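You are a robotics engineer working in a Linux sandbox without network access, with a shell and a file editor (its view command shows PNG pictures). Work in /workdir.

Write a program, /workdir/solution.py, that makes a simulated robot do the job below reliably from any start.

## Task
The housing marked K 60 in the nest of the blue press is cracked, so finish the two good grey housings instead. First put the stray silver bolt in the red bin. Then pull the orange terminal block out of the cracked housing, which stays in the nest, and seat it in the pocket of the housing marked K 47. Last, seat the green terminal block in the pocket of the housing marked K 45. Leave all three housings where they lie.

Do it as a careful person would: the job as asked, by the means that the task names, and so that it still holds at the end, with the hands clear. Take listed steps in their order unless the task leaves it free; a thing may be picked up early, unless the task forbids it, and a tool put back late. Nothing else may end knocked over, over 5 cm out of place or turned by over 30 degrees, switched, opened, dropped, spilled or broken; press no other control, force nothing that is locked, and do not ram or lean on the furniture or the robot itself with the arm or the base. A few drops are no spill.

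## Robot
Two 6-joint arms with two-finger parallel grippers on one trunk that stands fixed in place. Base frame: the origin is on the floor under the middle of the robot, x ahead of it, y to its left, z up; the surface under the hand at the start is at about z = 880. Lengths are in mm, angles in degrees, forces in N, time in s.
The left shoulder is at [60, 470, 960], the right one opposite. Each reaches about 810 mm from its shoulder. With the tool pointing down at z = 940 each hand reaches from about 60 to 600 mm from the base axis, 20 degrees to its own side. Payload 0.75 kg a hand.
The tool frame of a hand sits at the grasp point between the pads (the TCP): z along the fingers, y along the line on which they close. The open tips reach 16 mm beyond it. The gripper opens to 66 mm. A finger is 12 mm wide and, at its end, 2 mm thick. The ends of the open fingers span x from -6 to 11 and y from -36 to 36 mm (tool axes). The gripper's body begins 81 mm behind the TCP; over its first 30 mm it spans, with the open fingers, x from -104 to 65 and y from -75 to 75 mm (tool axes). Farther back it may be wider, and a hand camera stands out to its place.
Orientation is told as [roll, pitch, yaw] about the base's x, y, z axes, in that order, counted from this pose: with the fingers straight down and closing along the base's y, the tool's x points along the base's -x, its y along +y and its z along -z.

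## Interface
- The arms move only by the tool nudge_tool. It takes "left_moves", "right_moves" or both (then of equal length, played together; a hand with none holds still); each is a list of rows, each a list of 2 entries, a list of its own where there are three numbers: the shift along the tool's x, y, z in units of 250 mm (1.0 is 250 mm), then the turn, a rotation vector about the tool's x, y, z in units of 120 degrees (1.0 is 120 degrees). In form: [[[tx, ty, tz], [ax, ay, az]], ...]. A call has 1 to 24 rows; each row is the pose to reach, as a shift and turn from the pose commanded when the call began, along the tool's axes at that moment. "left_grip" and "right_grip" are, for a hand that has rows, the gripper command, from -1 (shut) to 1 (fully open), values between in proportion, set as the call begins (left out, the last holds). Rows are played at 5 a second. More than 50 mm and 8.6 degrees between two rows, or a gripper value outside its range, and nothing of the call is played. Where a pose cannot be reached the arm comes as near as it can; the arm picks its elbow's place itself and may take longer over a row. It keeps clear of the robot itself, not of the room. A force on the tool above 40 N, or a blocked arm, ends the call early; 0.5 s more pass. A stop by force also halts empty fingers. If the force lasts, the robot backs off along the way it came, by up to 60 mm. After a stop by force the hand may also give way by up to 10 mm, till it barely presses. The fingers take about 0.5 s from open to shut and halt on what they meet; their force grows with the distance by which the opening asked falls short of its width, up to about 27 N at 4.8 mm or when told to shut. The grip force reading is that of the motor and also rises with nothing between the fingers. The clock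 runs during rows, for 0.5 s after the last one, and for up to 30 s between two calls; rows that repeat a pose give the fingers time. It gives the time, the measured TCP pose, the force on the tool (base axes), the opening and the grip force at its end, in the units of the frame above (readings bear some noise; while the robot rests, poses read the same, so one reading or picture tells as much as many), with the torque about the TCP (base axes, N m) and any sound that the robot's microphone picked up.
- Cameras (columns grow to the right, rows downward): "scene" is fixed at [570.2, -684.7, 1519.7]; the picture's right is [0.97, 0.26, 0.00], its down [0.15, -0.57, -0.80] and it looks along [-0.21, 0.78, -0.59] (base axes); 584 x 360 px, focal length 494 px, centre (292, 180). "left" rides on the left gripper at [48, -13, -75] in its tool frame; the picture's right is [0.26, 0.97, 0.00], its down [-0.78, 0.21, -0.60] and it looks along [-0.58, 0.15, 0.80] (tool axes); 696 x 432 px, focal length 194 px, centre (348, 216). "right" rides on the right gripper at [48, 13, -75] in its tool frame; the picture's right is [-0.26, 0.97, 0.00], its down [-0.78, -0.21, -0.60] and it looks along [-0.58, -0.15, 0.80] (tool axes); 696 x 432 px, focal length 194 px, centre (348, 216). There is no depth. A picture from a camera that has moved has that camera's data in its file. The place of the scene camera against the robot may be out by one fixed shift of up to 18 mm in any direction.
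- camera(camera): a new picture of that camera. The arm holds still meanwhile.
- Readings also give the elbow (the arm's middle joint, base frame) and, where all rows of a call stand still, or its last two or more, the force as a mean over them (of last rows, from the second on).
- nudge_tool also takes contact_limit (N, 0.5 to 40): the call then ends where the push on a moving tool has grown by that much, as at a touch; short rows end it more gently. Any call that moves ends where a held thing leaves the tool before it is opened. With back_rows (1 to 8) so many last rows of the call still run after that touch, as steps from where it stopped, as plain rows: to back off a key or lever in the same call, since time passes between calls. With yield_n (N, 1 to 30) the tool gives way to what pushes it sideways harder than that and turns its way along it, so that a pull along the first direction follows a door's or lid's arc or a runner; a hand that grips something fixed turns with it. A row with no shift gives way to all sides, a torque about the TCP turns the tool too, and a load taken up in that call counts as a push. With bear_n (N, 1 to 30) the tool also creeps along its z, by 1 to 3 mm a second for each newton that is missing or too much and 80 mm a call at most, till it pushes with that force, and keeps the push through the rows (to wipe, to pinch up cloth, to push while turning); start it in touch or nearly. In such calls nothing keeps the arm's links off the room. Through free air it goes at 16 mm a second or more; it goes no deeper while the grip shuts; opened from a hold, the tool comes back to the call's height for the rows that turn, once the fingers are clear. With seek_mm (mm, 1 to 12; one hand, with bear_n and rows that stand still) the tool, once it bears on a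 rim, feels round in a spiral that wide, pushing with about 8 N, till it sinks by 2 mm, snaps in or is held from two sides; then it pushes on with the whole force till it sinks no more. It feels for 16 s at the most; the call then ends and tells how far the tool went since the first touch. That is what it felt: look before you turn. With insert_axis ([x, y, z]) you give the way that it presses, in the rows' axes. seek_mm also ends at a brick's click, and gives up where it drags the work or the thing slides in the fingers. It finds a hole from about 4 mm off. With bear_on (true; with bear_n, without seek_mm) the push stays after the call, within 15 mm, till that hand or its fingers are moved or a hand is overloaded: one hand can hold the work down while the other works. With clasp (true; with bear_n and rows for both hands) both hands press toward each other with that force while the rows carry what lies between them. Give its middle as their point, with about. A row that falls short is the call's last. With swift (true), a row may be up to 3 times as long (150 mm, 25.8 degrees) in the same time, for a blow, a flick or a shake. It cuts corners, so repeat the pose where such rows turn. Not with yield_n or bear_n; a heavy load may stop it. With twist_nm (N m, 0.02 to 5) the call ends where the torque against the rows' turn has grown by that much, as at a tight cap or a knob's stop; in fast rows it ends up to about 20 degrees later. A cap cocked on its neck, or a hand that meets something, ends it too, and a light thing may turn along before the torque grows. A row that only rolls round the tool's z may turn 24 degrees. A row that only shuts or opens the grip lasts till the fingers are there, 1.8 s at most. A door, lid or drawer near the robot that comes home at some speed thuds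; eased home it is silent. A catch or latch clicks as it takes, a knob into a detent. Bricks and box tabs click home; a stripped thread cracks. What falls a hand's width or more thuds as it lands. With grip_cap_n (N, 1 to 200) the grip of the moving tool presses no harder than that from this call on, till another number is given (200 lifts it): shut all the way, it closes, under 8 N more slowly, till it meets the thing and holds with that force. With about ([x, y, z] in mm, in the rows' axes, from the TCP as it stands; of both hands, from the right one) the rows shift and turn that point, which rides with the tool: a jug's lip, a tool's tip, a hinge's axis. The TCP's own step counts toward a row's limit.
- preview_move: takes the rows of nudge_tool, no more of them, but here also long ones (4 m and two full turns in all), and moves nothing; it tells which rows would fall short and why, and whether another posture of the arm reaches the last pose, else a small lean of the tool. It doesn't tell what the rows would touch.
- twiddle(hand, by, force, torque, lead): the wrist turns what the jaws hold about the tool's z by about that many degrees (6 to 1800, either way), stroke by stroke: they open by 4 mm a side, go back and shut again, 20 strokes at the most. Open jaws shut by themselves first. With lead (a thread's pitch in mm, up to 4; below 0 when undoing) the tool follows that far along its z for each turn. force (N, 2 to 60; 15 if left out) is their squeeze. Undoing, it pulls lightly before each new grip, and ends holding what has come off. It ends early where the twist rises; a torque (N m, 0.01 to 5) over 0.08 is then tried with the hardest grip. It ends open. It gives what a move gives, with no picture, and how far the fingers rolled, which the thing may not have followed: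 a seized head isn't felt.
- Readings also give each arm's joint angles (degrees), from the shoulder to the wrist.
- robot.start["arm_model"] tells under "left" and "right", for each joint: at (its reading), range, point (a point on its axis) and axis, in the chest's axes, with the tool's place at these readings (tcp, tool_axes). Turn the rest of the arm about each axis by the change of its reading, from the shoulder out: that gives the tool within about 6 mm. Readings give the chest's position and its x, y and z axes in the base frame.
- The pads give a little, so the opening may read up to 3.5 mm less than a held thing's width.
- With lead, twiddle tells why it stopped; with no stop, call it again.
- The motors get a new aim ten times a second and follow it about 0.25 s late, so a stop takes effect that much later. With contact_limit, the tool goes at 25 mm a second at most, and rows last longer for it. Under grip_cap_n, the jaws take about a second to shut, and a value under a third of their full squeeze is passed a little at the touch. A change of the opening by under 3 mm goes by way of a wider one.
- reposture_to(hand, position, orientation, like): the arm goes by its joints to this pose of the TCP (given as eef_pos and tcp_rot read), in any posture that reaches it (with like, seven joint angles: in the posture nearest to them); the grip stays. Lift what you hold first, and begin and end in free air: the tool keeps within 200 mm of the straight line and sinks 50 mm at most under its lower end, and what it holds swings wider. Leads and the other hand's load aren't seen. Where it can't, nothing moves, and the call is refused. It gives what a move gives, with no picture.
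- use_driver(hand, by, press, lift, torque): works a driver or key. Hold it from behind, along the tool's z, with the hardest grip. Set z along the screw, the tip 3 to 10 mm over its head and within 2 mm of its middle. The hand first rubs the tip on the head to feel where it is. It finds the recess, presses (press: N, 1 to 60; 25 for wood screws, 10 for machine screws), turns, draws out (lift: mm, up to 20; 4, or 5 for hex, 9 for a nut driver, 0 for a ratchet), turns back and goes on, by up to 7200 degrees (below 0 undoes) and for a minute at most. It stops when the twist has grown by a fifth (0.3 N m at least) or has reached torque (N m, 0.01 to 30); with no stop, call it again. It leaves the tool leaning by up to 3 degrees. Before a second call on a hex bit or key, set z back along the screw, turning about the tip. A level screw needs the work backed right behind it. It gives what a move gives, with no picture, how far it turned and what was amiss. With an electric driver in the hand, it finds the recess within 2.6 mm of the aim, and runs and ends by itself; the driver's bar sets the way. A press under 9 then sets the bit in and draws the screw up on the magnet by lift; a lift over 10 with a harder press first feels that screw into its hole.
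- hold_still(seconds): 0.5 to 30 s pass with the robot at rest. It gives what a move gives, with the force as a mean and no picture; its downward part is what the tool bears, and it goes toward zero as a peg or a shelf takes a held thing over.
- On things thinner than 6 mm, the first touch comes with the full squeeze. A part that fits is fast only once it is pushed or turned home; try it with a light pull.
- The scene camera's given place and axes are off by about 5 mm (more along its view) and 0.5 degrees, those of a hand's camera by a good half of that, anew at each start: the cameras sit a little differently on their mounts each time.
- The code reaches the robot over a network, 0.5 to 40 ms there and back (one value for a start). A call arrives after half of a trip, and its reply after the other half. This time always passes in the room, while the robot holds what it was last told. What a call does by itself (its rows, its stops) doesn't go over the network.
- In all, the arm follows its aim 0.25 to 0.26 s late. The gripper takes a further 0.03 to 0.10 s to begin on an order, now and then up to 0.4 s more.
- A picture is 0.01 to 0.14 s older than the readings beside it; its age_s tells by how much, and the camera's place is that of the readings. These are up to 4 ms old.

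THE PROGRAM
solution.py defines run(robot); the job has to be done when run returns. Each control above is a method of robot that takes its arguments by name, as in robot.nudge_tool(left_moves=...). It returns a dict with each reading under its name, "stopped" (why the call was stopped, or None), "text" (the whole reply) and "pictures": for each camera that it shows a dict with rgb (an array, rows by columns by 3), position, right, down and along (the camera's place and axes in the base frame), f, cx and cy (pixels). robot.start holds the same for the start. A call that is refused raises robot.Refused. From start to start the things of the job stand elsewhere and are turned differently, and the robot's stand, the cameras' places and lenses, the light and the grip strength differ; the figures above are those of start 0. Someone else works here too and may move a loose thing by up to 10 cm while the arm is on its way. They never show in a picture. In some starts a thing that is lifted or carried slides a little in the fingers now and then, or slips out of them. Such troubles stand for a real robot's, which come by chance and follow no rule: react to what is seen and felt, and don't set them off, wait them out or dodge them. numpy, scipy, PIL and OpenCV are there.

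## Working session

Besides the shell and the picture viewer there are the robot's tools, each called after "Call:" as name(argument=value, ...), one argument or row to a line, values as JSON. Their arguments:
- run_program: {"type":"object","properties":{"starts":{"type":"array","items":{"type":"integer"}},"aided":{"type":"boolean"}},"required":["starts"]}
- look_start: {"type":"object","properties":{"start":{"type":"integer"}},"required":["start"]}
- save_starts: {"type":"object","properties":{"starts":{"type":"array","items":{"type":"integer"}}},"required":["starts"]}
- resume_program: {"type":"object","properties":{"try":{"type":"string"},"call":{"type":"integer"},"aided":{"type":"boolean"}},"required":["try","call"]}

Start 0 reads:
time_s: 0.0
left_eef_pos: [273.0, 99.3, 1146.1]
left_tcp_rot: [0.6, 0.2, -0.1]
left_contact_force: [0.3, -0.7, 0.9]
left_moment: [0.04, 0.02, -0.03]
left_opening: 65.9
left_finger_force: 0.0
left_joint angles: [60.1, 19.5, 0.0, 46.3, -0.1, 114.9, 60.0]
left_elbow: [138.3, 332.5, 1222.9]
right_eef_pos: [263.2, -122.5, 1147.2]
right_tcp_rot: [-0.5, 0.3, 0.0]
right_contact_force: [-0.3, -0.7, 1.0]
right_moment: [-0.03, -0.02, 0.01]
right_opening: 65.8
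right_finger_force: 0.1
right_joint angles: [59.7, 12.8, 0.0, 56.2, 0.0, 111.6, 59.6]
right_elbow: [123.9, -362.3, 1238.6]
chest position: [0.1, -0.3, 959.8]
chest axes: [[1.0, -0.0002, 0.0], [0.0002, 1.0, 0.0], [0.0, 0.0, 1.0]]
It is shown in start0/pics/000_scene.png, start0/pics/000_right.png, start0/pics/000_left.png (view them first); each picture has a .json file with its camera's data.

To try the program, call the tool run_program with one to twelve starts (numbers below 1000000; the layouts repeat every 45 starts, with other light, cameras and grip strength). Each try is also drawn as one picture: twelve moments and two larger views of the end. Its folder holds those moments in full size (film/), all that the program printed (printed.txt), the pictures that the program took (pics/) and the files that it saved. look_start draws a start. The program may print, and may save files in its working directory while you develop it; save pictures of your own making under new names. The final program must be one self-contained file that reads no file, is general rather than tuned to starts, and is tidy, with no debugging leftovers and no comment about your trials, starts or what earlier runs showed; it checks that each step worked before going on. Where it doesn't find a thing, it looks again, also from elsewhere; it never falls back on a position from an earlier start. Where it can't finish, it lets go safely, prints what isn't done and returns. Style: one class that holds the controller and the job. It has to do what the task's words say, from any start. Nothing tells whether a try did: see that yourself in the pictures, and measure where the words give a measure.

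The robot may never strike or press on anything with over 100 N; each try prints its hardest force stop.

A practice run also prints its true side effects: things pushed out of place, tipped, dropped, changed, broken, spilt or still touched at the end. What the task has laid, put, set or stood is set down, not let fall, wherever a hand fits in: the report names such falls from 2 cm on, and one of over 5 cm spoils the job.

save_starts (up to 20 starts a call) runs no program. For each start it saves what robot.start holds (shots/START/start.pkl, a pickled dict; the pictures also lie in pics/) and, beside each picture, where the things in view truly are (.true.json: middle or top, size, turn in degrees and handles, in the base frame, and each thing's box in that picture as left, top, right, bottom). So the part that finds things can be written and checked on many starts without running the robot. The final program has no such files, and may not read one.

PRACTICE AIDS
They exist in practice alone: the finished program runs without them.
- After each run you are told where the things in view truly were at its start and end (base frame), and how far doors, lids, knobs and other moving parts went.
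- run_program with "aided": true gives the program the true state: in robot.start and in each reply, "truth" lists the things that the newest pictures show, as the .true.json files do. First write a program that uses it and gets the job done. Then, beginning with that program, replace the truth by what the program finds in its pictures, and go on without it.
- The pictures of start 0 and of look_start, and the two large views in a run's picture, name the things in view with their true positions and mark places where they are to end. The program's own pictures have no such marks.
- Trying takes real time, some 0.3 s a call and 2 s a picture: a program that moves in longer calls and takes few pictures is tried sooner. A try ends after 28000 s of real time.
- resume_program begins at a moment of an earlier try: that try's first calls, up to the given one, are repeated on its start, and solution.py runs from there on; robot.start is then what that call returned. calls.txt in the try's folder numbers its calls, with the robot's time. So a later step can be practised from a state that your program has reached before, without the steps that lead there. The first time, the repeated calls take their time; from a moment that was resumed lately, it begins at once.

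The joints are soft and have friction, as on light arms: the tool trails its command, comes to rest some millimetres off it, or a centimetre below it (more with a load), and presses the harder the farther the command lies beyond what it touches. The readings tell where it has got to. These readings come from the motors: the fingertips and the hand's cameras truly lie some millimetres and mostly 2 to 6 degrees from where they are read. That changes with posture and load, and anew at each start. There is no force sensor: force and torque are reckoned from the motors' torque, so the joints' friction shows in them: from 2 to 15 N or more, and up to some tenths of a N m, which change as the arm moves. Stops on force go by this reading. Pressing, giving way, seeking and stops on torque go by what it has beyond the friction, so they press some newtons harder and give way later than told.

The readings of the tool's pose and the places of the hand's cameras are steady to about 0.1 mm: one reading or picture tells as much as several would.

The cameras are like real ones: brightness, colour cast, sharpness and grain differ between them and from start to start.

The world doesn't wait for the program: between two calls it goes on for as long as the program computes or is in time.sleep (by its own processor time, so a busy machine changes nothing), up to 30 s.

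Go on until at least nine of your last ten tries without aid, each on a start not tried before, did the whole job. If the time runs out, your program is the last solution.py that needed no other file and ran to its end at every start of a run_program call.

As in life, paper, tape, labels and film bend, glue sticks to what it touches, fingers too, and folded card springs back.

```bash
cd /workdir; ls -laR . | head -50; cat start0/pics/*.json; nproc; free -g; python3 -c "import cv2, scipy, numpy; print(cv2.__version__, scipy.__version__, numpy.__version__)"; pip list 2>/dev/null
```

```text
.:
total 16
drwxr-xr-x  4 agent agent 4096 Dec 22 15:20 .
drwxr-xr-x 22 root  root  4096 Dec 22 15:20 ..
drwxr-xr-x  2 agent agent 4096 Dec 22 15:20 pics
drwxr-xr-x  3 agent agent 4096 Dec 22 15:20 start0

./pics:
total 8
drwxr-xr-x 2 agent agent 4096 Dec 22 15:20 .
drwxr-xr-x 4 agent agent 4096 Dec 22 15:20 ..

./start0:
total 12
drwxr-xr-x 3 agent agent 4096 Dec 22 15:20 .
drwxr-xr-x 4 agent agent 4096 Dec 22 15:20 ..
drwxr-xr-x 2 agent agent 4096 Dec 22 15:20 pics

./start0/pics:
total 1120
drwxr-xr-x 2 agent agent   4096 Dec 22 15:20 .
drwxr-xr-x 3 agent agent   4096 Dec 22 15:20 ..
-rw-r--r-- 1 agent agent    191 Jan  1  1970 000_left.json
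-rw-r--r-- 1 agent agent 381665 Jan  1  1970 000_left.png
-rw-r--r-- 1 agent agent    198 Jan  1  1970 000_right.json
-rw-r--r-- 1 agent agent 423379 Jan  1  1970 000_right.png
-rw-r--r-- 1 agent agent    196 Jan  1  1970 000_scene.json
-rw-r--r-- 1 agent agent 313993 Jan  1  1970 000_scene.png
{"position": [225.4, 86.4, 1220.3], "right": [-0.254, 0.9672, 0.0096], "down": [0.778, 0.1984, 0.596], "along": [0.5745, 0.159, -0.8029], "f": 194.4, "cx": 348.0, "cy": 216.0, "age_s": 0.111}{"position": [215.8, -109.0, 1222.5], "right": [0.2564, 0.9665, -0.0099], "down": [0.7777, -0.2003, 0.5959], "along": [0.5739, -0.1605, -0.803], "f": 194.4, "cx": 348.0, "cy": 216.0, "age_s": 0.102}{"position": [570.2, -684.7, 1519.7], "right": [0.9667, 0.2558, 0.0], "down": [0.1518, -0.5736, -0.8049], "along": [-0.2059, 0.7781, -0.5934], "f": 494.5, "cx": 292.0, "cy": 180.0, "age_s": 0.111}2
               total        used        free      shared  buff/cache   available
Mem:               3           0           3           0           0           3
Swap:              0           0           0
4.12.0 1.16.1 2.3.5
```

View /workdir/start0/pics/000_scene.png

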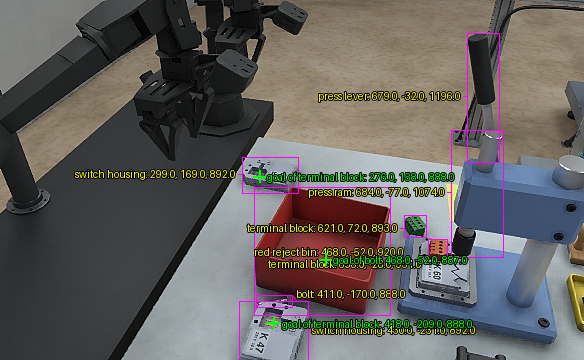

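View /workdir/start0/pics/000_right.png

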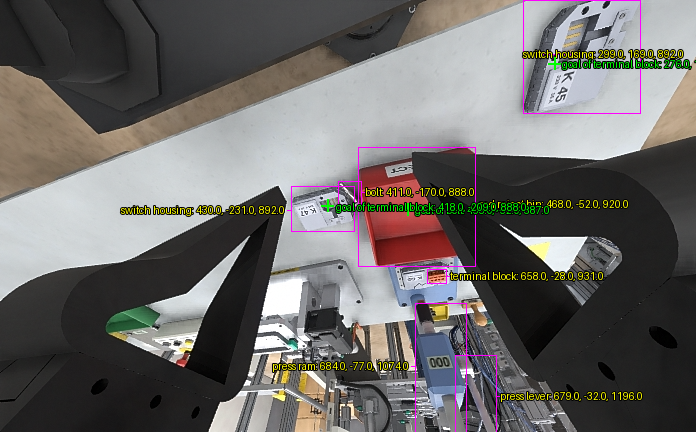

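View /workdir/start0/pics/000_left.png

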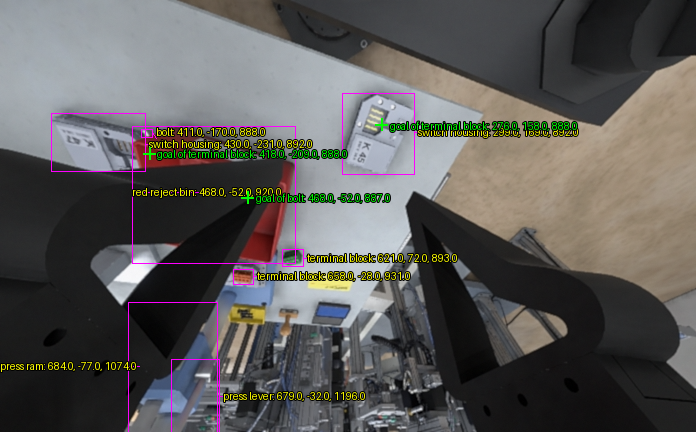

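Call:
save_starts(
  starts=[0,1,2,3,4,5,6,7,8,9,10,11,12,13,14,15,16,17,18,19],
)

```text
shots/0: start.pkl, pics/000_scene.true.json, pics/000_right.true.json, pics/000_left.true.json
shots/1: start.pkl, pics/000_scene.true.json, pics/000_right.true.json, pics/000_left.true.json
shots/2: start.pkl, pics/000_scene.true.json, pics/000_right.true.json, pics/000_left.true.json
shots/3: start.pkl, pics/000_scene.true.json, pics/000_right.true.json, pics/000_left.true.json
shots/4: start.pkl, pics/000_scene.true.json, pics/000_right.true.json, pics/000_left.true.json
shots/5: start.pkl, pics/000_scene.true.json, pics/000_right.true.json, pics/000_left.true.json
shots/6: start.pkl, pics/000_scene.true.json, pics/000_right.true.json, pics/000_left.true.json
shots/7: start.pkl, pics/000_scene.true.json, pics/000_right.true.json, pics/000_left.true.json
shots/8: start.pkl, pics/000_scene.true.json, pics/000_right.true.json, pics/000_left.true.json
shots/9: start.pkl, pics/000_scene.true.json, pics/000_right.true.json, pics/000_left.true.json
shots/10: start.pkl, pics/000_scene.true.json, pics/000_right.true.json, pics/000_left.true.json
shots/11: start.pkl, pics/000_scene.true.json, pics/000_right.true.json, pics/000_left.true.json
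shots/12: start.pkl, pics/000_scene.true.json, pics/000_right.true.json, pics/000_left.true.json
shots/13: start.pkl, pics/000_scene.true.json, pics/000_right.true.json, pics/000_left.true.json
shots/14: start.pkl, pics/000_scene.true.json, pics/000_right.true.json, pics/000_left.true.json
shots/15: start.pkl, pics/000_scene.true.json, pics/000_right.true.json, pics/000_left.true.json
shots/16: start.pkl, pics/000_scene.true.json, pics/000_right.true.json, pics/000_left.true.json
shots/17: start.pkl, pics/000_scene.true.json, pics/000_right.true.json, pics/000_left.true.json
shots/18: start.pkl, pics/000_scene.true.json, pics/000_right.true.json, pics/000_left.true.json
shots/19: start.pkl, pics/000_scene.true.json, pics/000_right.true.json, pics/000_left.true.json
```

Call:
save_starts(
  starts=[20,21,22,23,24,25,26,27,28,29],
)

```text
shots/20: start.pkl, pics/000_scene.true.json, pics/000_right.true.json, pics/000_left.true.json
shots/21: start.pkl, pics/000_scene.true.json, pics/000_right.true.json, pics/000_left.true.json
shots/22: start.pkl, pics/000_scene.true.json, pics/000_right.true.json, pics/000_left.true.json
shots/23: start.pkl, pics/000_scene.true.json, pics/000_right.true.json, pics/000_left.true.json
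shots/24: start.pkl, pics/000_scene.true.json, pics/000_right.true.json, pics/000_left.true.json
shots/25: start.pkl, pics/000_scene.true.json, pics/000_right.true.json, pics/000_left.true.json
shots/26: start.pkl, pics/000_scene.true.json, pics/000_right.true.json, pics/000_left.true.json
shots/27: start.pkl, pics/000_scene.true.json, pics/000_right.true.json, pics/000_left.true.json
shots/28: start.pkl, pics/000_scene.true.json, pics/000_right.true.json, pics/000_left.true.json
shots/29: start.pkl, pics/000_scene.true.json, pics/000_right.true.json, pics/000_left.true.json
```

View /workdir/view/a.png

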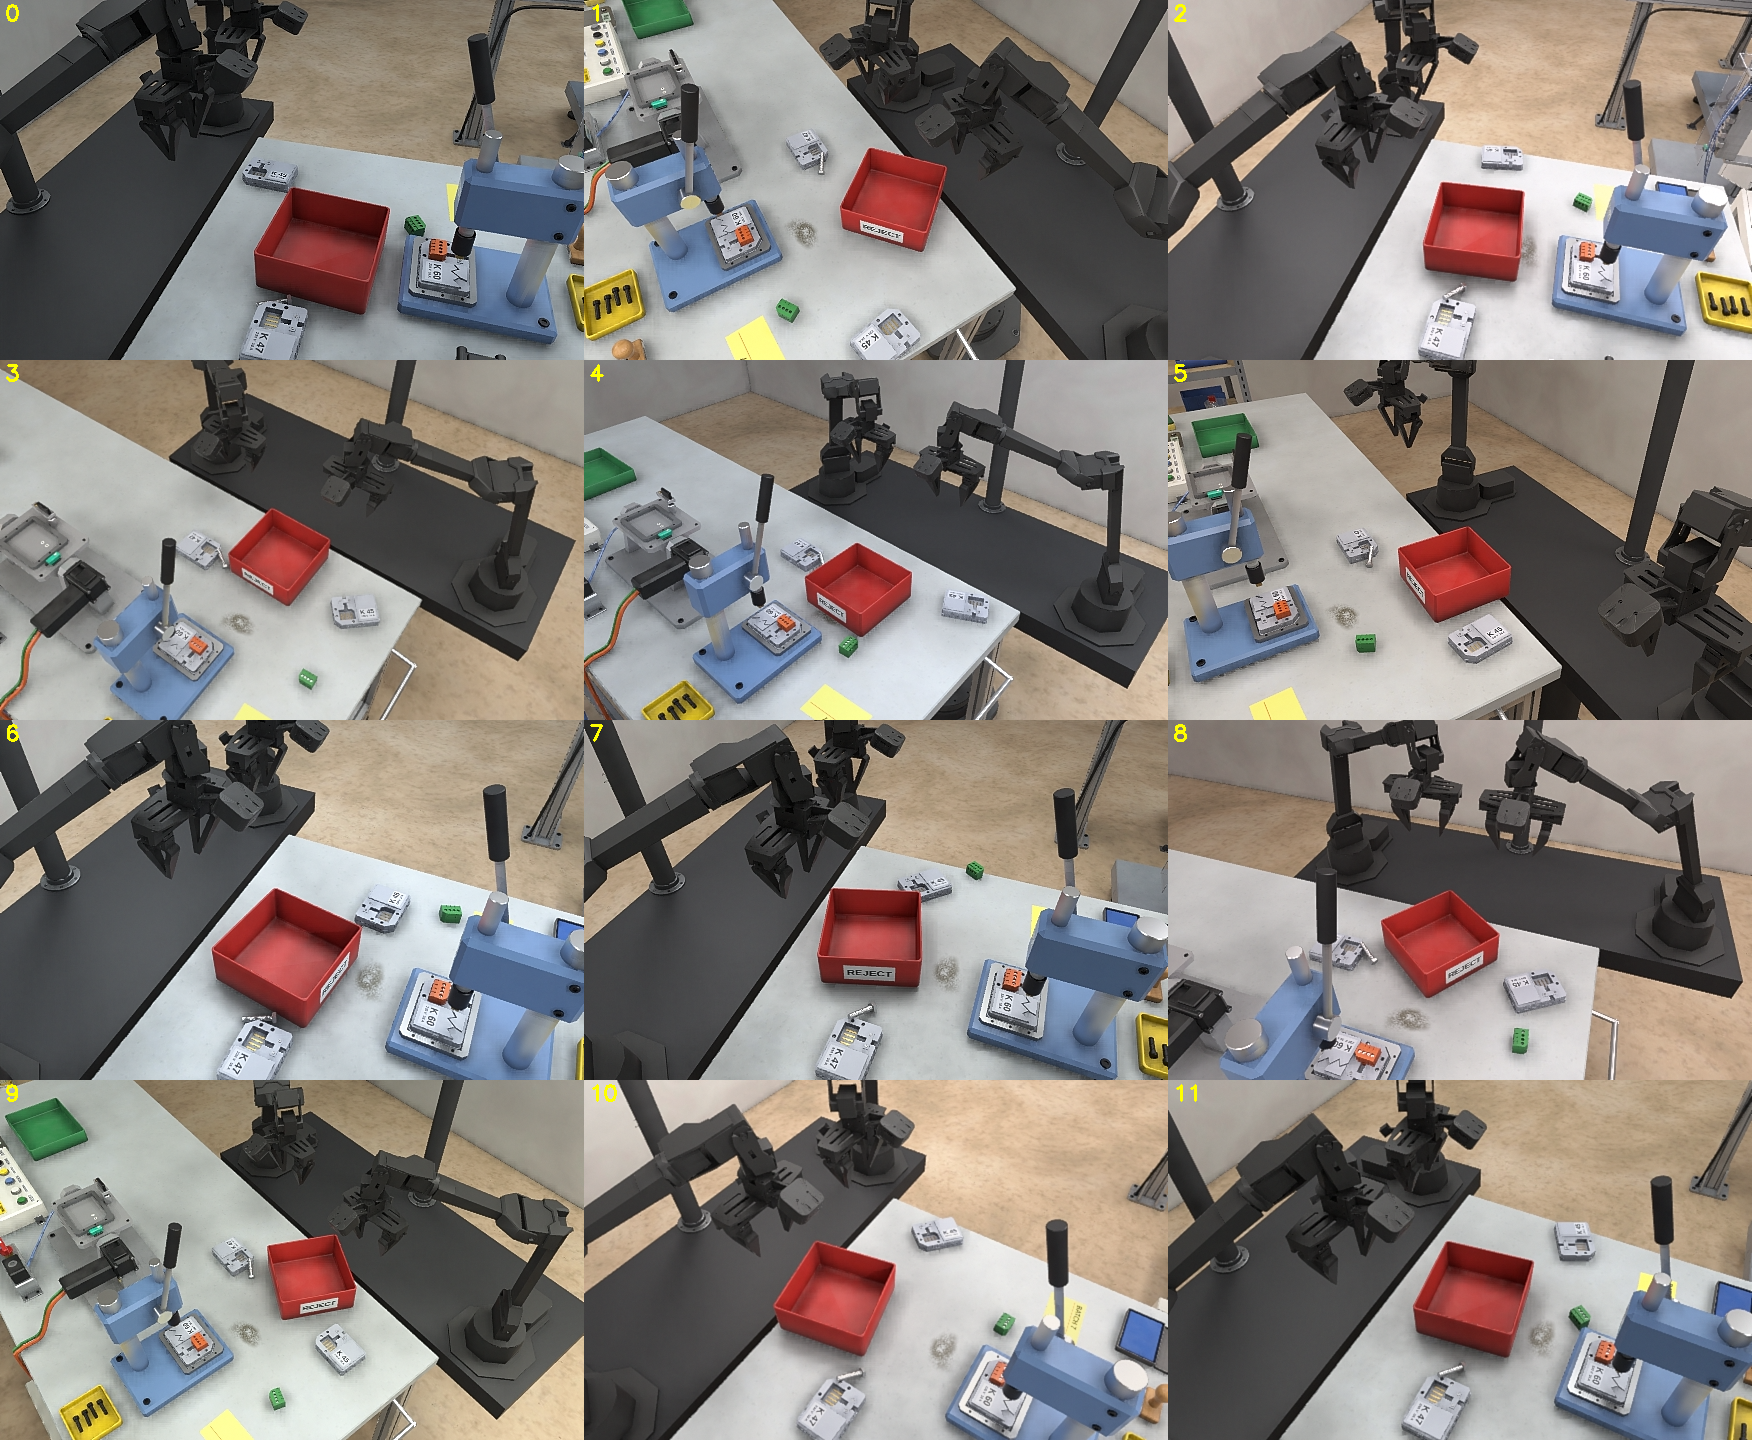

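```bash
cd /workdir; python3 - <<'E'
import json,pickle
for s in range(30):
    T={}
    for c in ['scene','left','right']:
        for t in json.load(open(f'shots/{s}/pics/000_{c}.true.json'))['things']:
            k=(t['name'],tuple(t.get('centre',t.get('top'))))
            T.setdefault(k,[t,''])[1]+=c[0]
    out=f'{s:2d} '
    for nm in ['bolt','red reject bin','terminal block','K 47 pocket','K 45 pocket']:
      for k,(t,c) in T.items():
        if k[0]==nm: out+=f"| {nm[:4]} {','.join(str(int(v)) for v in k[1])} y{int(t['yaw'])}"+(f" t{t['tilt']}" if t.get('tilt') else '')+' '+('' if c=='slr' else c)
    print(out)
E
python3 dev/sheet.py scene view/a.png 12 13 14 15 16 17 18 19 20 21 22 23 24 25 26 27 28 29
```

```text
 0 | bolt 411,-170,888 y-155 t60 | red  468,-52,920 y-94 | term 658,-28,931 y-90 | term 621,72,893 y-59 | K 47 418,-209,888 y-90 | K 45 276,158,888 y-3 
 1 | bolt 424,-260,899 y-118 t64 | red  331,-65,920 y131 | term 658,-128,931 y-90 | term 642,45,893 y-56 | K 47 418,-309,888 y-90 | K 45 486,170,888 y10 
 2 | bolt 424,-160,899 y-118 t64 | red  430,-11,920 y-84 | term 658,-28,931 y-90 | term 652,161,893 y-23 | K 47 418,-209,888 y-90 | K 45 453,299,888 y-169 
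 3 | bolt 424,-160,899 y-118 t64 | red  341,-28,920 y90 | term 658,-28,931 y-90 | term 566,210,893 y-87 | K 47 418,-209,888 y-90 | K 45 378,200,888 y131 
 4 | bolt 424,-160,899 y-118 t64 | red  450,2,920 y90 | term 658,-28,931 y-90 | term 588,98,893 y-173 | K 47 418,-209,888 y-90 | K 45 282,237,888 y-63 
 5 | bolt 424,-260,899 y-118 t64 | red  288,-84,920 y90 | term 658,-128,931 y-90 | term 532,0,893 y-26 | K 47 418,-309,888 y-90 | K 45 348,114,888 y-174 
 6 | bolt 402,-167,889 y-155 | red  397,-45,920 y81 | term 658,-28,931 y-90 | term 635,207,893 y-159 | K 47 418,-209,888 y-90 | K 45 519,144,888 y85 
 7 | bolt 424,-210,899 y-118 t64 | red  382,-51,920 y17 | term 658,-78,931 y-90 | term 532,263,893 y-34 | K 47 418,-259,888 y-90 | K 45 423,143,888 y45 
 8 | bolt 424,-210,899 y-118 t64 | red  355,-64,920 y144 | term 658,-78,931 y-90 | term 524,159,893 y9 | K 47 418,-259,888 y-90 | K 45 375,171,888 y-55 
 9 | bolt 424,-60,899 y-118 t64 | red  326,73,920 y154 | term 658,72,931 y-90 | term 590,278,893 y-107 | K 47 418,-109,888 y-90 | K 45 409,246,888 y90 
10 | bolt 424,-160,899 y-118 t64 | red  306,-37,920 y-168 | term 658,-28,931 y-90 | term 622,104,893 y-96 | K 47 418,-209,888 y-90 | K 45 380,237,888 y48 
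11 | bolt 424,-60,899 y-118 t64 | red  395,98,920 y-82 | term 658,72,931 y-90 | term 595,161,893 y-38 | K 47 418,-109,888 y-90 | K 45 541,355,888 y116 
12 | bolt 424,-160,899 y-117 t64 | red  448,-36,920 y158 | term 658,-28,931 y-90 | term 634,288,893 y-175 | K 47 418,-209,888 y-90 | K 45 453,233,888 y171 
13 | bolt 424,-260,899 y-118 t64 | red  351,-98,920 y-89 | term 658,-128,931 y-90 | term 480,17,893 y77 | K 47 418,-309,888 y-90 | K 45 308,100,888 y-39 
14 | bolt 424,-160,899 y-118 t64 | red  421,-18,920 y1 | term 658,-28,931 y-90 | term 553,76,893 y118 | K 47 418,-209,888 y-90 | K 45 440,277,888 y-8 
15 | bolt 424,-260,899 y-118 t64 | red  407,-115,920 y30 | term 658,-128,931 y-90 | term 574,-37,893 y24 | K 47 418,-309,888 y-90 | K 45 468,165,888 y-20 
16 | bolt 424,-210,899 y-118 t64 | red  425,-70,920 y-89 | term 658,-78,931 y-90 | term 626,109,893 y87 | K 47 418,-259,888 y-90 | K 45 347,156,888 y-151 
17 | bolt 424,-160,899 y-118 t64 | red  387,-17,920 y-89 | term 658,-28,931 y-90 | term 527,257,893 y5 | K 47 418,-209,888 y-90 | K 45 343,198,888 y-105 
18 | bolt 424,-160,899 y-118 t64 | red  436,79,920 y18 | term 658,-28,931 y-90 | term 624,118,893 y61 | K 47 418,-209,888 y-90 | K 45 386,303,888 y-145 
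19 | bolt 424,-160,899 y-118 t64 | red  306,-22,920 y90 | term 658,-28,931 y-90 | term 656,175,893 y84 | K 47 418,-209,888 y-90 | K 45 346,259,888 y21 
20 | bolt 424,-160,899 y-118 t64 | red  407,-11,920 y-7 | term 658,-28,931 y-90 | term 568,196,893 y100 | K 47 418,-209,888 y-90 | K 45 380,207,888 y-68 
21 | bolt 421,-171,904 y-102 t41 | red  431,-47,920 y171 | term 658,-28,931 y-90 | term 533,127,893 y17 | K 47 418,-209,888 y-90 | K 45 512,253,888 y41 
22 | bolt 424,-210,899 y-118 t64 | red  412,-43,920 y-163 | term 658,-78,931 y-90 | term 563,149,893 y-98 | K 47 418,-259,888 y-90 | K 45 420,161,888 y101 
23 | bolt 424,-160,899 y-118 t64 | red  453,-29,920 y-113 | term 658,-28,931 y-90 | term 482,142,893 y49 | K 47 418,-209,888 y-90 | K 45 339,272,888 y-82 
24 | bolt 424,-210,899 y-118 t64 | red  325,-93,920 y178 | term 658,-78,931 y-90 | term 517,26,893 y151 | K 47 418,-259,888 y-90 | K 45 307,201,888 y-77 
25 | bolt 424,-160,899 y-118 t64 | red  317,-1,920 y-178 | term 658,-28,931 y-90 | term 535,96,893 y98 | K 47 418,-209,888 y-90 | K 45 306,190,888 y-94 
26 | bolt 425,-264,901 y-105 t49 | red  408,-141,920 y-82 | term 658,-128,931 y-90 | term 463,164,893 y-179 | K 47 418,-309,888 y-90 | K 45 302,110,888 y-45 
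27 | bolt 424,-160,899 y-118 t64 | red  430,15,920 y-131 | term 658,-28,931 y-90 | term 617,187,893 y-40 | K 47 418,-209,888 y-90 | K 45 438,242,888 y150 
28 | bolt 424,-210,899 y-118 t64 | red  323,-80,920 y-92 | term 658,-78,931 y-90 | term 602,263,893 y-27 | K 47 418,-259,888 y-90 | K 45 542,118,888 y-39 
29 | bolt 424,-160,899 y-118 t64 | red  358,-4,920 y-164 | term 658,-28,931 y-90 | term 561,124,893 y92 | K 47 418,-209,888 y-90 | K 45 433,198,888 y-40 
```

View /workdir/view/a.png

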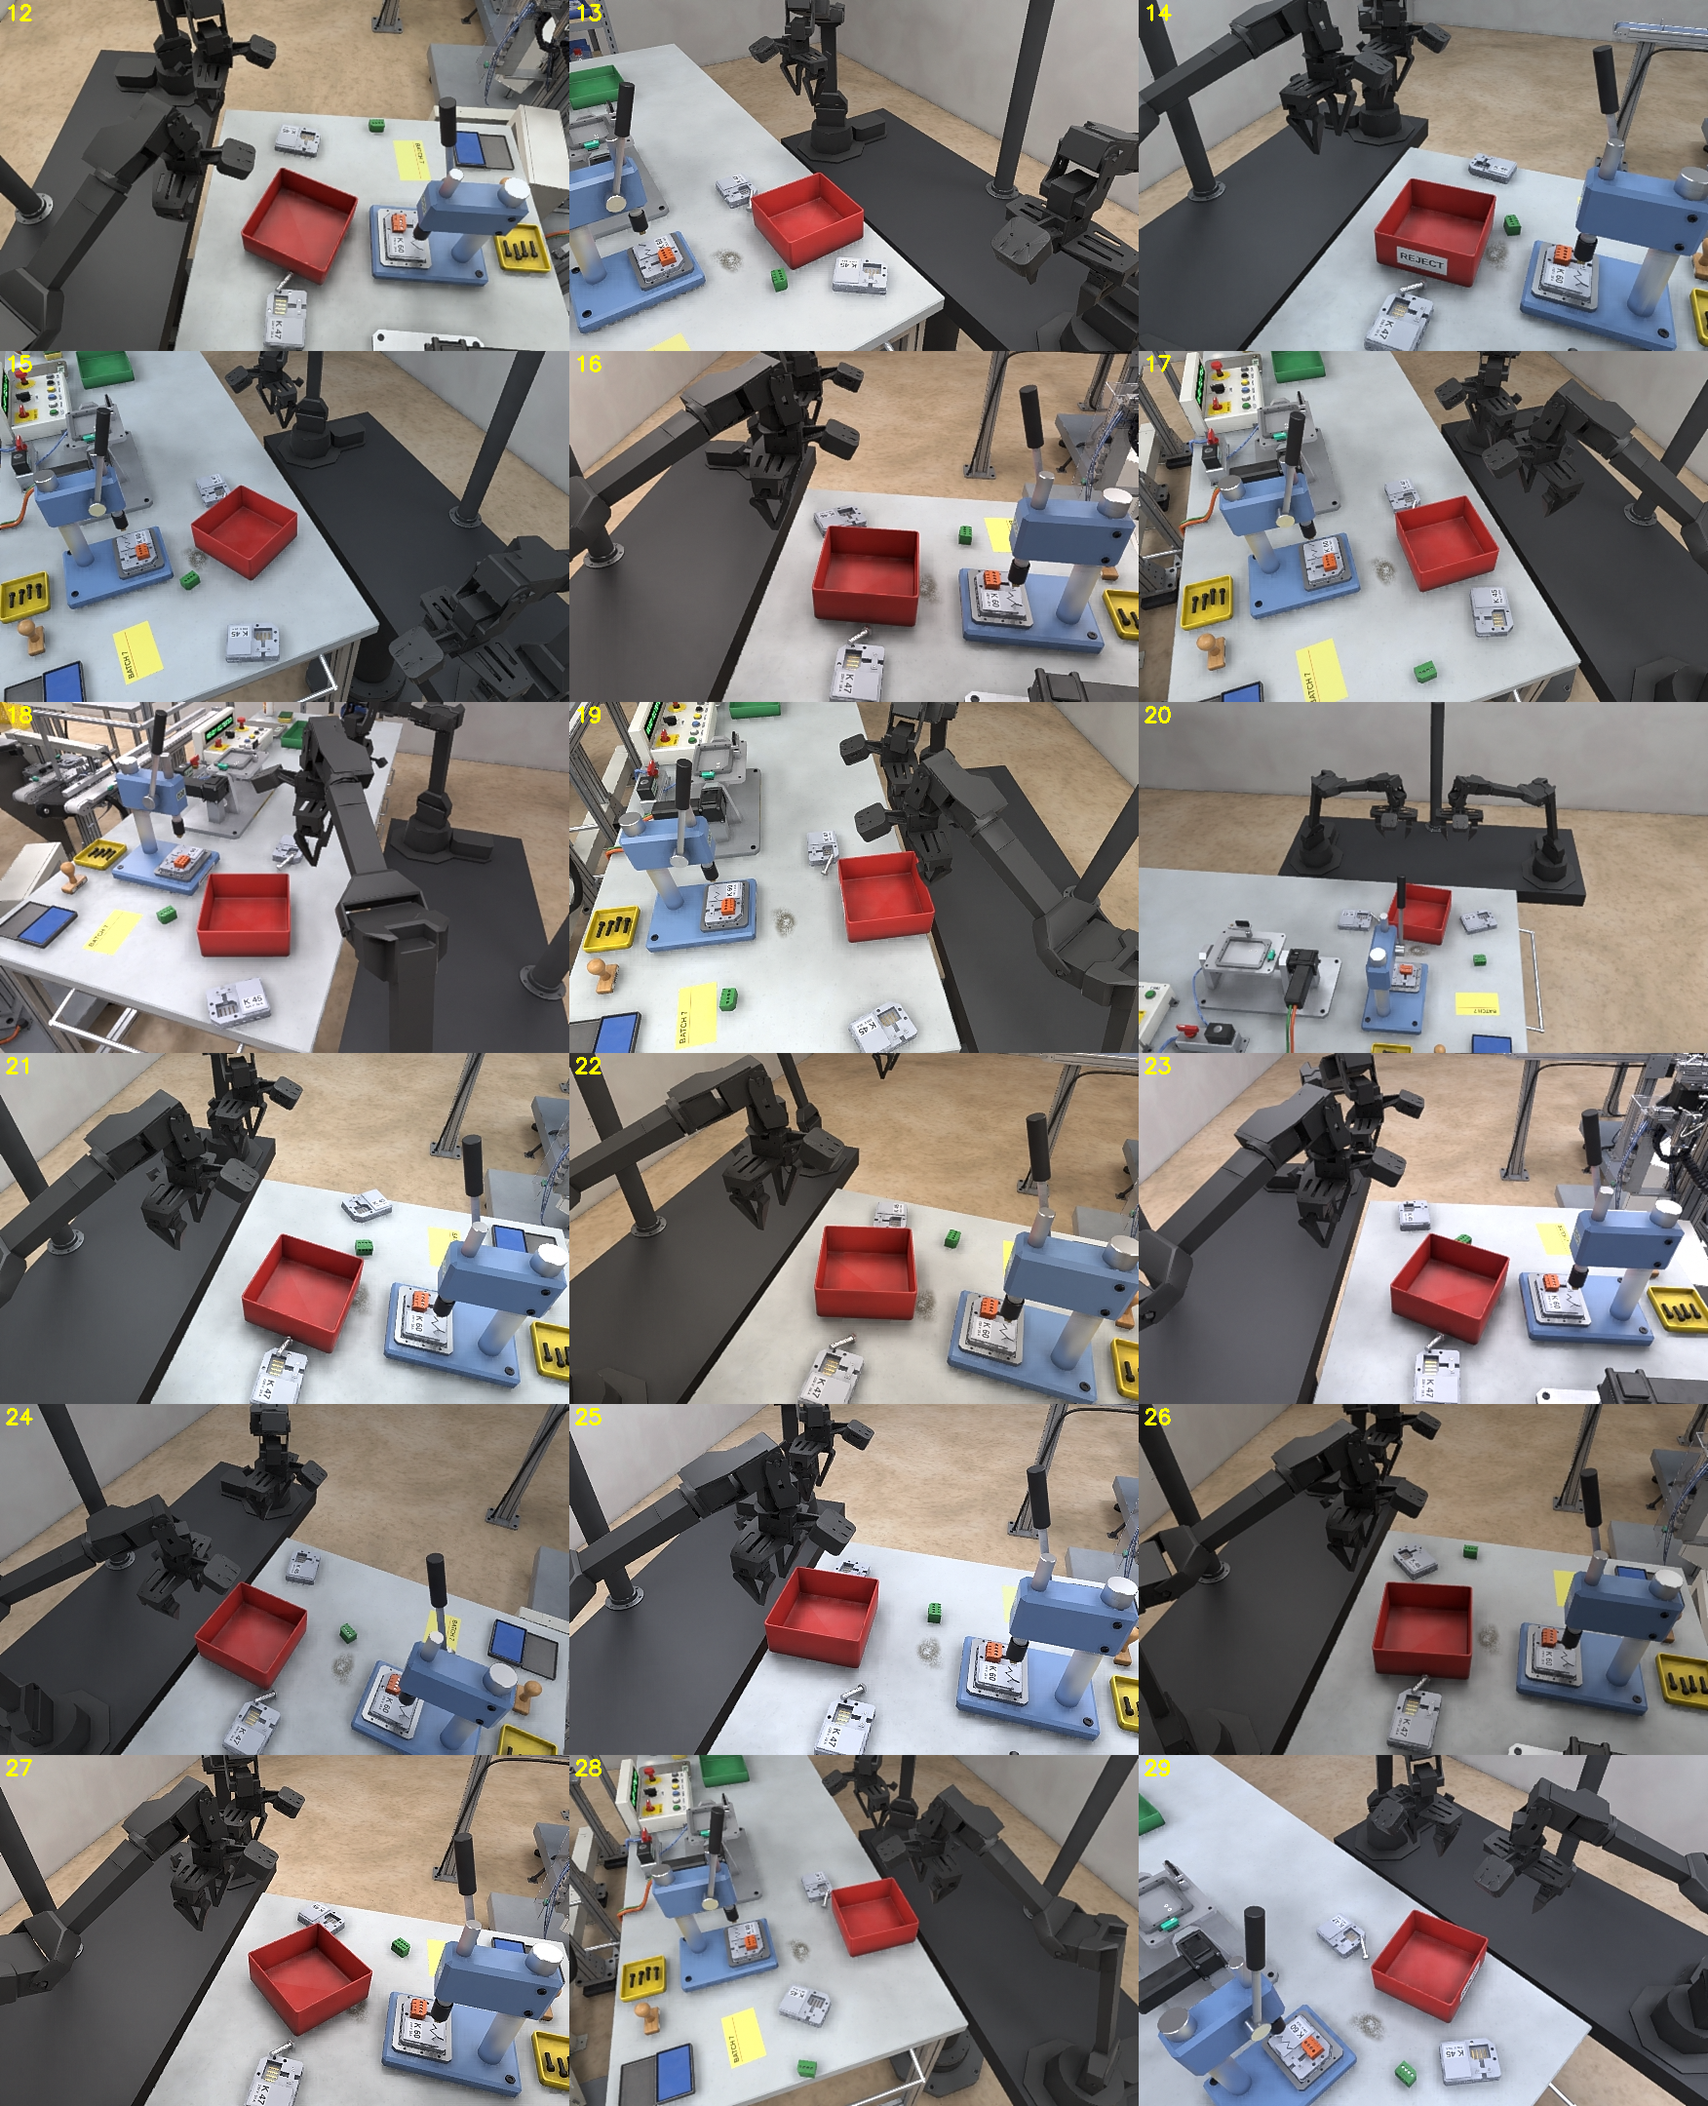

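```bash
cd /workdir; cat > solution.py <<'E'
import numpy as np, os, sys, pickle, time
from scipy.spatial.transform import Rotation as Rot
R0=np.diag([-1.,1,-1])
def rpy(r): return Rot.from_euler('xyz',r,degrees=True).as_matrix()@R0
class C:
    def __init__(s,robot):
        s.r=robot; s.last=robot.start; s.log=[]
    def pose(s,h): return np.array(s.last[h+'_eef_pos']), rpy(s.last[h+'_tcp_rot'])
    def rows(s,h,p,R,step=40):
        p0,Rc=s.pose(h)
        d=Rc.T@(np.array(p)-p0); w=Rot.from_matrix(Rc.T@R).as_rotvec(degrees=True)
        n=int(max(1,np.ceil(np.linalg.norm(d)/step),np.ceil(np.linalg.norm(w)/8)))
        return [[list(d*k/n/250),list(w*k/n/120)] for k in range(1,n+1)]
    def go(s,h,p,R,**kw):
        s.last=s.r.nudge_tool(**{h+'_moves':s.rows(h,p,R)},**kw)
        print('go',h,np.round(p,1),'->',s.last[h+'_eef_pos'],s.last[h+'_tcp_rot'],s.last[h+'_contact_force'],s.last['stopped'],list(s.last['pictures']),s.last['time_s'])
    def pic(s,h):
        o=s.r.camera(camera=h); s.log.append(o); return o
def run(robot):
    print(os.getcwd(), os.listdir('.'), os.path.exists('/workdir/dev'))
    c=C(robot)
    print(robot.start.keys()); print(robot.start.get('truth'))
    o=robot.preview_move(right_moves=c.rows('right',[658,-28,960],rpy([0,0,0]))); print(o.keys()); print(o['text'])
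    c.go('right',[418,-209,1020],rpy([0,0,0])); print(c.last['text'])
    o=c.pic('right'); print(o.keys(), o['text'])
    for p,r in [([418,-209,1020],[0,0,0]),([418,-209,970],[0,0,0]),([430,-220,945],[0,0,0]),([400,-220,945],[0,30,0]),([400,-220,980],[0,30,0]),([430,-220,980],[0,0,90]),([418,-209,945],[0,0,90]),([418,-209,1020],[0,0,0])]:
        c.go('right',p,rpy(r)); c.pic('right')
    for p,r in [([378,200,1020],[0,0,0]),([378,200,960],[0,0,0]),([340,200,945],[0,30,0]),([378,200,945],[0,0,-49]),([378,200,945],[0,0,41]),([566,210,980],[0,0,0]),([566,210,945],[0,0,0]),([550,210,945],[0,20,0]),([566,210,945],[0,0,-87])]:
        c.go('left',p,rpy(r)); c.pic('left')
    pickle.dump(c.log,open('log.pkl','wb'))
E
```

```text
(no output)
```

Call:
run_program(
  starts=[3],
  aided=true,
)

```text
start 3: the program ran to its end; ended at 29 s after 37 calls; force stops 0; side effects: none; picture: runs/003_start3/film.png
truly, at the start (base frame, mm): bolt middle [424.0, -160.0, 899.0], turned -118.0 degrees; red reject bin middle [341.0, -28.0, 920.0], turned 90.0 degrees; terminal block middle [658.0, -28.0, 931.0], turned -90.0 degrees; K 47 pocket top [418.0, -209.0, 888.0], turned -90.0 degrees; terminal block middle [566.0, 210.0, 893.0], turned -87.0 degrees; K 45 pocket top [378.0, 200.0, 888.0], turned 131.0 degrees; switch housing middle [354.0, 209.0, 892.0], turned 131.0 degrees; switch housing middle [430.0, -231.0, 892.0], turned -90.0 degrees; press ram middle [684.0, -77.0, 1074.0], slid to -0.0 (shut -1.0, open 52.0); press lever middle [679.0, -32.0, 1196.0], turned to -0.0 degrees (shut 0.0, open 70.0); marking die middle [684.0, -77.0, 987.0], slid to -0.0 (shut 0.0, open 11.0); cracked housing middle [670.0, -50.0, 922.0], turned -90.0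 degrees
truly, at the end (base frame, mm): bolt middle [424.0, -160.0, 899.0], turned -118.0 degrees; red reject bin middle [341.0, -28.0, 920.0], turned 90.0 degrees; terminal block middle [658.0, -28.0, 931.0], turned -90.0 degrees; K 47 pocket top [418.0, -209.0, 888.0], turned -90.0 degrees; terminal block middle [566.0, 210.0, 893.0], turned -87.0 degrees; switch housing middle [430.0, -231.0, 892.0], turned -90.0 degrees; batch card middle [720.0, 190.0, 880.0], turned -86.0 degrees; switch housing middle [354.0, 209.0, 892.0], turned 131.0 degrees; cracked housing middle [670.0, -50.0, 922.0], turned -90.0 degrees; marking die middle [684.0, -77.0, 987.0], slid to -0.0 (shut 0.0, open 11.0); press ram middle [684.0, -77.0, 1074.0], slid to -0.0 (shut -1.0, open 52.0); ink pad middle [900.0, 230.0, 888.0], turned -90.0 degrees; press lever middle [679.0, -32.0, 1196.0], turned to -0.0 degrees (shut 0.0, open 70.0); test fixture clamp middle [638.0, -513.0, 1064.0], turned to 0.0 degrees (shut 90.0, open 0.0); test fixture tilting table middle [693.0, -487.0, 1010.0], turned to 0.0 degrees (shut 0.0, open 65.0); yellow screw tray middle [930.0, -40.0, 890.0], turned -90.0 degrees
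truly, parts that move: press ram slides from -1 (shut) to 52 (open) mm: -0 at the start, -0 to -0 on the way, -0 at the end; press lever turns from 0 (shut) to 70 (open) degrees: -0 at the start, -0 to -0 on the way, -0 at the end; marking die slides from 0 (shut) to 11 (open) mm: -0 at the start, -0 to -0 on the way, -0 at the end; test fixture clamp turns from 90 (shut) to 0 (open) degrees: 0 at the start, 0 to 0 on the way, 0 at the end; test fixture tilting table turns from 0 (shut) to 65 (open) degrees: 0 at the start, 0 to 0 on the way, 0 at the end
1.0, 5.4] None [] 1.6
time_s: 1.6
left_eef_pos: [261.0, 126.9, 1146.9]
left_tcp_rot: [0.5, 0.4, -0.1]
left_contact_force: [-1.6, 3.8, -3.9]
left_moment: [-0.25, -0.11, -0.03]
left_opening: 66.0
left_finger_force: 0.1
left_joint angles: [59.6, 11.6, 0.0, 58.0, 0.1, 111.1, 59.5]
left_elbow: [121.1, 368.1, 1241.7]
right_eef_pos: [416.5, -207.8, 1029.8]
right_tcp_rot: [0.3, -0.3, -0.2]
right_contact_force: [1.0, 1.0, 5.4]
right_moment: [-0.1, 0.3, -0.04]
right_opening: 66.1
right_finger_force: 0.1
right_joint angles: [36.3, 16.3, 0.0, 74.0, 0.1, 89.3, 36.5]
right_elbow: [174.2, -386.7, 1232.7]
right joints allow a turn about the tool's z of: [140.0, -210.0]
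chest position: [-0.0, -0.2, 960.0]
chest axes: [[1.0, 0.0, 0.0], [0.0, 1.0, 0.0], [0.0, 0.0, 1.0]]
dict_keys(['stopped', 'text', 'taken', 'truth', 'pictures']) taken
go right [ 418 -209 1020] -> [418.0, -209.0, 1017.4] [0.2, -0.3, -0.2] [0.8, 2.5, 5.4] None [] 2.3
go right [ 418 -209  970] -> [418.8, -208.8, 971.8] [0.0, 0.0, 0.3] [1.7, 0.9, 5.6] None [] 3.3
go right [ 430 -220  945] -> [431.2, -219.8, 944.3] [0.0, 0.0, 0.3] [1.6, 1.1, 5.1] None [] 4.0
go right [ 400 -220  945] -> [399.2, -222.0, 939.5] [-0.4, 30.0, -0.3] [-17.0, -8.2, -2.3] None [] 5.4
go right [ 400 -220  980] -> [400.3, -219.4, 970.3] [-0.5, 31.3, -0.2] [-7.9, -4.3, -6.0] None [] 6.3
go right [ 430 -220  980] -> [430.3, -220.3, 977.5] [0.6, 0.5, 89.7] [14.9, 11.4, 2.0] None [] 9.3
go right [ 418 -209  945] -> [418.7, -208.7, 949.7] [-0.4, -0.3, 90.3] [10.5, 8.9, 1.8] None [] 10.1
go right [ 418 -209 1020] -> [415.9, -210.0, 1010.7] [-0.2, 0.5, 0.3] [0.8, -0.1, -7.6] None [] 13.0
go left [ 378  200 1020] -> [376.3, 198.1, 1028.3] [-0.6, -0.4, -0.1] [1.6, -1.3, 6.3] None [] 14.6
go left [378 200 960] -> [379.0, 201.5, 960.3] [-0.4, -0.1, -0.1] [0.9, -1.9, 5.9] None [] 15.5
go left [340 200 945] -> [339.7, 200.7, 939.3] [0.8, 30.2, 0.4] [-15.7, 10.6, -3.0] None [] 17.0
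go left [378 200 945] -> [378.2, 200.8, 932.4] [-0.7, 2.0, -48.2] [16.0, -12.5, 0.3] None [] 19.1
go left [378 200 945] -> [379.0, 200.1, 945.3] [-0.4, -0.1, 40.3] [11.2, -8.9, -4.1] None [] 22.1
go left [566 210 980] -> [559.4, 211.7, 992.9] [-0.8, -0.6, 0.2] [-11.9, 5.1, -2.2] None [] 24.0
go left [566 210 945] -> [569.9, 209.5, 934.9] [0.3, 0.8, 0.0] [-1.2, 0.4, -2.3] None [] 25.3
go left [550 210 945] -> [566.8, 209.2, 948.5] [-0.2, 1.9, -0.1] [-9.9, 4.1, -0.3] None [] 26.0
go left [566 210 945] -> [567.1, 211.5, 920.6] [-2.3, 1.1, -86.4] [35.2, -16.3, 2.8] None [] 28.8
```

```bash
cd /workdir; ls runs/ runs/003_start3 runs/003_start3/pics | head -70; head -c 1200 runs/003_start3/printed.txt; grep -n -A8 "dict_keys" runs/003_start3/printed.txt | cut -c1-900| sed -n 3,8p; head -5 runs/003_start3/calls.txt | cut -c1-300
```

```text
runs/:
003_start3

runs/003_start3:
calls.txt
film
film.png
log.pkl
pics
printed.txt
solution.py

runs/003_start3/pics:
000_left.json
000_left.png
000_right.json
000_right.png
000_scene.json
000_scene.png
003_right.json
003_right.png
005_right.json
005_right.png
007_right.json
007_right.png
009_right.json
009_right.png
012_right.json
012_right.png
014_right.json
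014_right.png
016_right.json
016_right.png
018_right.json
018_right.png
021_right.json
021_right.png
023_left.json
023_left.png
025_left.json
025_left.png
027_left.json
027_left.png
030_left.json
030_left.png
032_left.json
032_left.png
034_left.json
034_left.png
037_left.json
037_left.png
039_left.json
039_left.png
041_left.json
041_left.png
/workdir/runs/003_start3 ['.link', 'solution.py', 'printed.txt', 'pics'] True
dict_keys(['stopped', 'text', 'time_s', 'left_eef_pos', 'left_tcp_rot', 'left_contact_force', 'left_moment', 'left_opening', 'left_finger_force', 'left_joint angles', 'left_elbow', 'right_eef_pos', 'right_tcp_rot', 'right_contact_force', 'right_moment', 'right_opening', 'right_finger_force', 'right_joint angles', 'right_elbow', 'chest position', 'chest axes', 'truth', 'pictures', 'arm_model'])
[{'name': 'bolt', 'centre': [424.0, -160.0, 899.0], 'size': [58.0, 20.0, 17.0], 'yaw': -118.0, 'tilt': 64, 'foot_top_z': [876.0, 922.0]}, {'name': 'red reject bin', 'centre': [341.0, -28.0, 920.0], 'size': [190.0, 190.0, 80.0], 'yaw': 90.0, 'tilt': 0, 'foot_top_z': [880.0, 960.0]}, {'name': 'terminal block', 'centre': [658.0, -28.0, 931.0], 'size': [37.0, 27.0, 26.0], 'yaw': -90.0, 'tilt': 0, 'foot_top_z': [918.0, 944.0]}, {'name': 'K 47 pocket', 'top': [418.0, -209.0, 888.0], 'size': [39.0, 29.0], 'yaw': -90.0}, {'name': 'terminal block', 'centre': [566.0, 210.0, 893.0], 'size': [37.0, 27.0, 26.0], 'yaw': -87.0, 'tilt': 0, 'foot_top_z': [880.0, 906.0]}, {'name': 'K 45 pocket', 'top': [378.0, 200.0, 888.0], 'size': 4:dict_keys(['stopped', 'text', 'right hand would fall short', 'truth', 'pictures'])
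5-right hand would fall short: row 5, 6, 7, 8, 9, 10, 11 (row 5: the arm is stretched; short by 38.0 mm and 0.0 degrees; no clear posture reaches the last pose from here)
6-go right [ 418 -209 1020] -> [416.5, -207.8, 1029.8] [0.3, -0.3, -0.2] [1.0, 1.0, 5.4] None [] 1.6
7-time_s: 1.6
8-left_eef_pos: [261.0, 126.9, 1146.9]
9-left_tcp_rot: [0.5, 0.4, -0.1]
1 0.0 s preview_move
2 1.6 s nudge_tool
3 1.6 s camera
4 2.3 s nudge_tool
5 2.3 s camera
```

View /workdir/runs/003_start3/film.png

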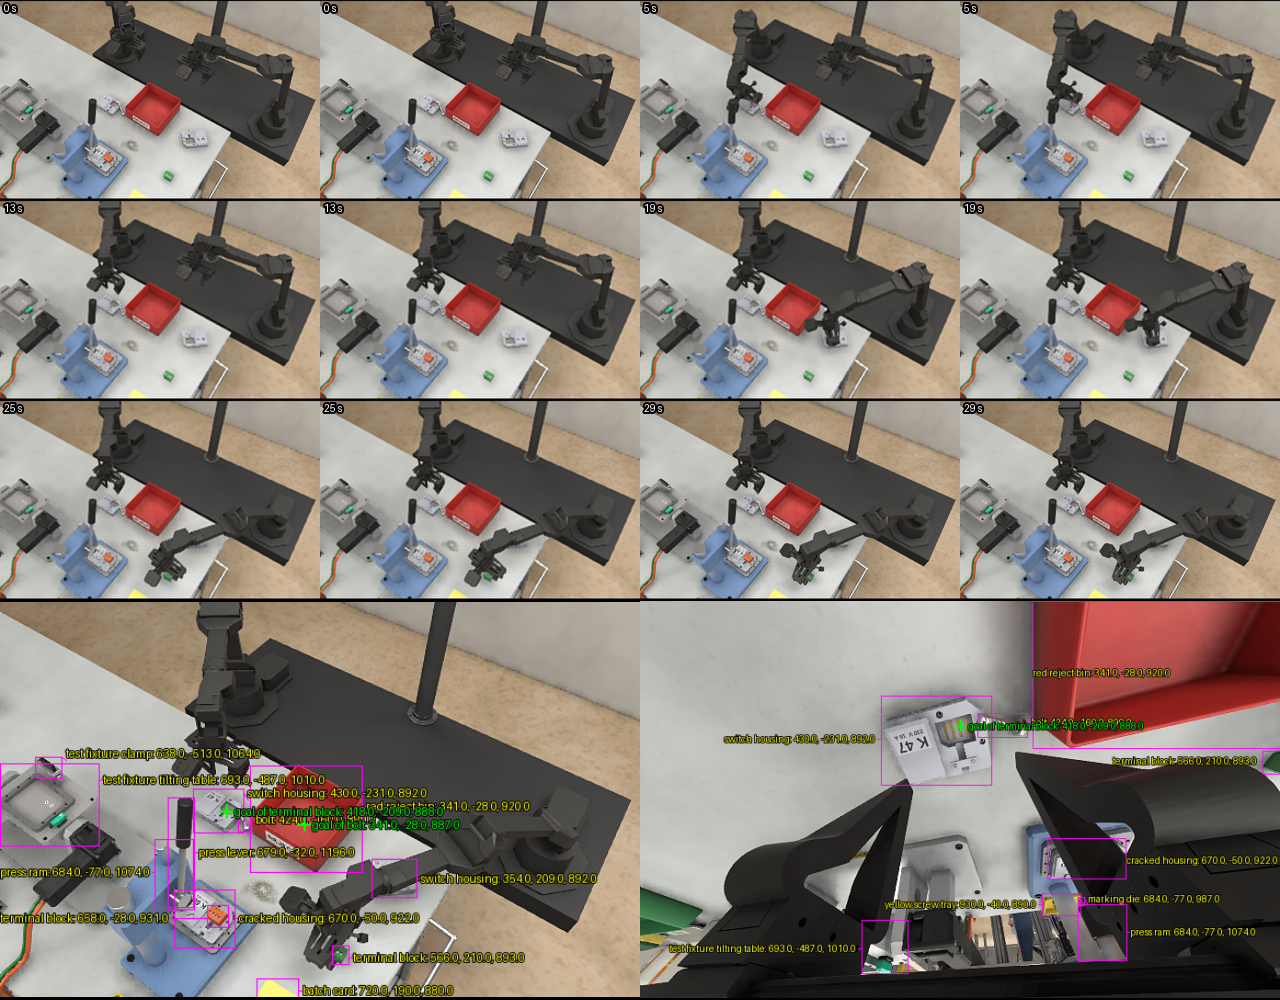

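```bash
cd /workdir; cat > dev/crop.py <<'E'
import sys,cv2,numpy as np
from sheet import sheet
# crop.py out cols scale x0 y0 x1 y1 files...
out=sys.argv[1]; cols=int(sys.argv[2]); sc=float(sys.argv[3]); x0,y0,x1,y1=map(int,sys.argv[4:8])
ims=[]
for f in sys.argv[8:]:
    im=cv2.imread(f)[y0:y1,x0:x1]
    im=cv2.resize(im,None,fx=sc,fy=sc,interpolation=cv2.INTER_CUBIC if sc>1 else cv2.INTER_AREA)
    cv2.putText(im,f.split('/')[-1][:-4],(5,18),0,0.55,(0,255,255),2)
    ims.append(im)
cv2.imwrite(out,sheet(ims,cols))
E
P=runs/003_start3/pics; python3 dev/crop.py view/a.png 3 2 200 50 500 260 $P/009_right.png $P/012_right.png $P/018_right.png $P/027_left.png $P/030_left.png $P/032_left.png $P/037_left.png $P/039_left.png $P/041_left.png
```

```text
(no output)
```

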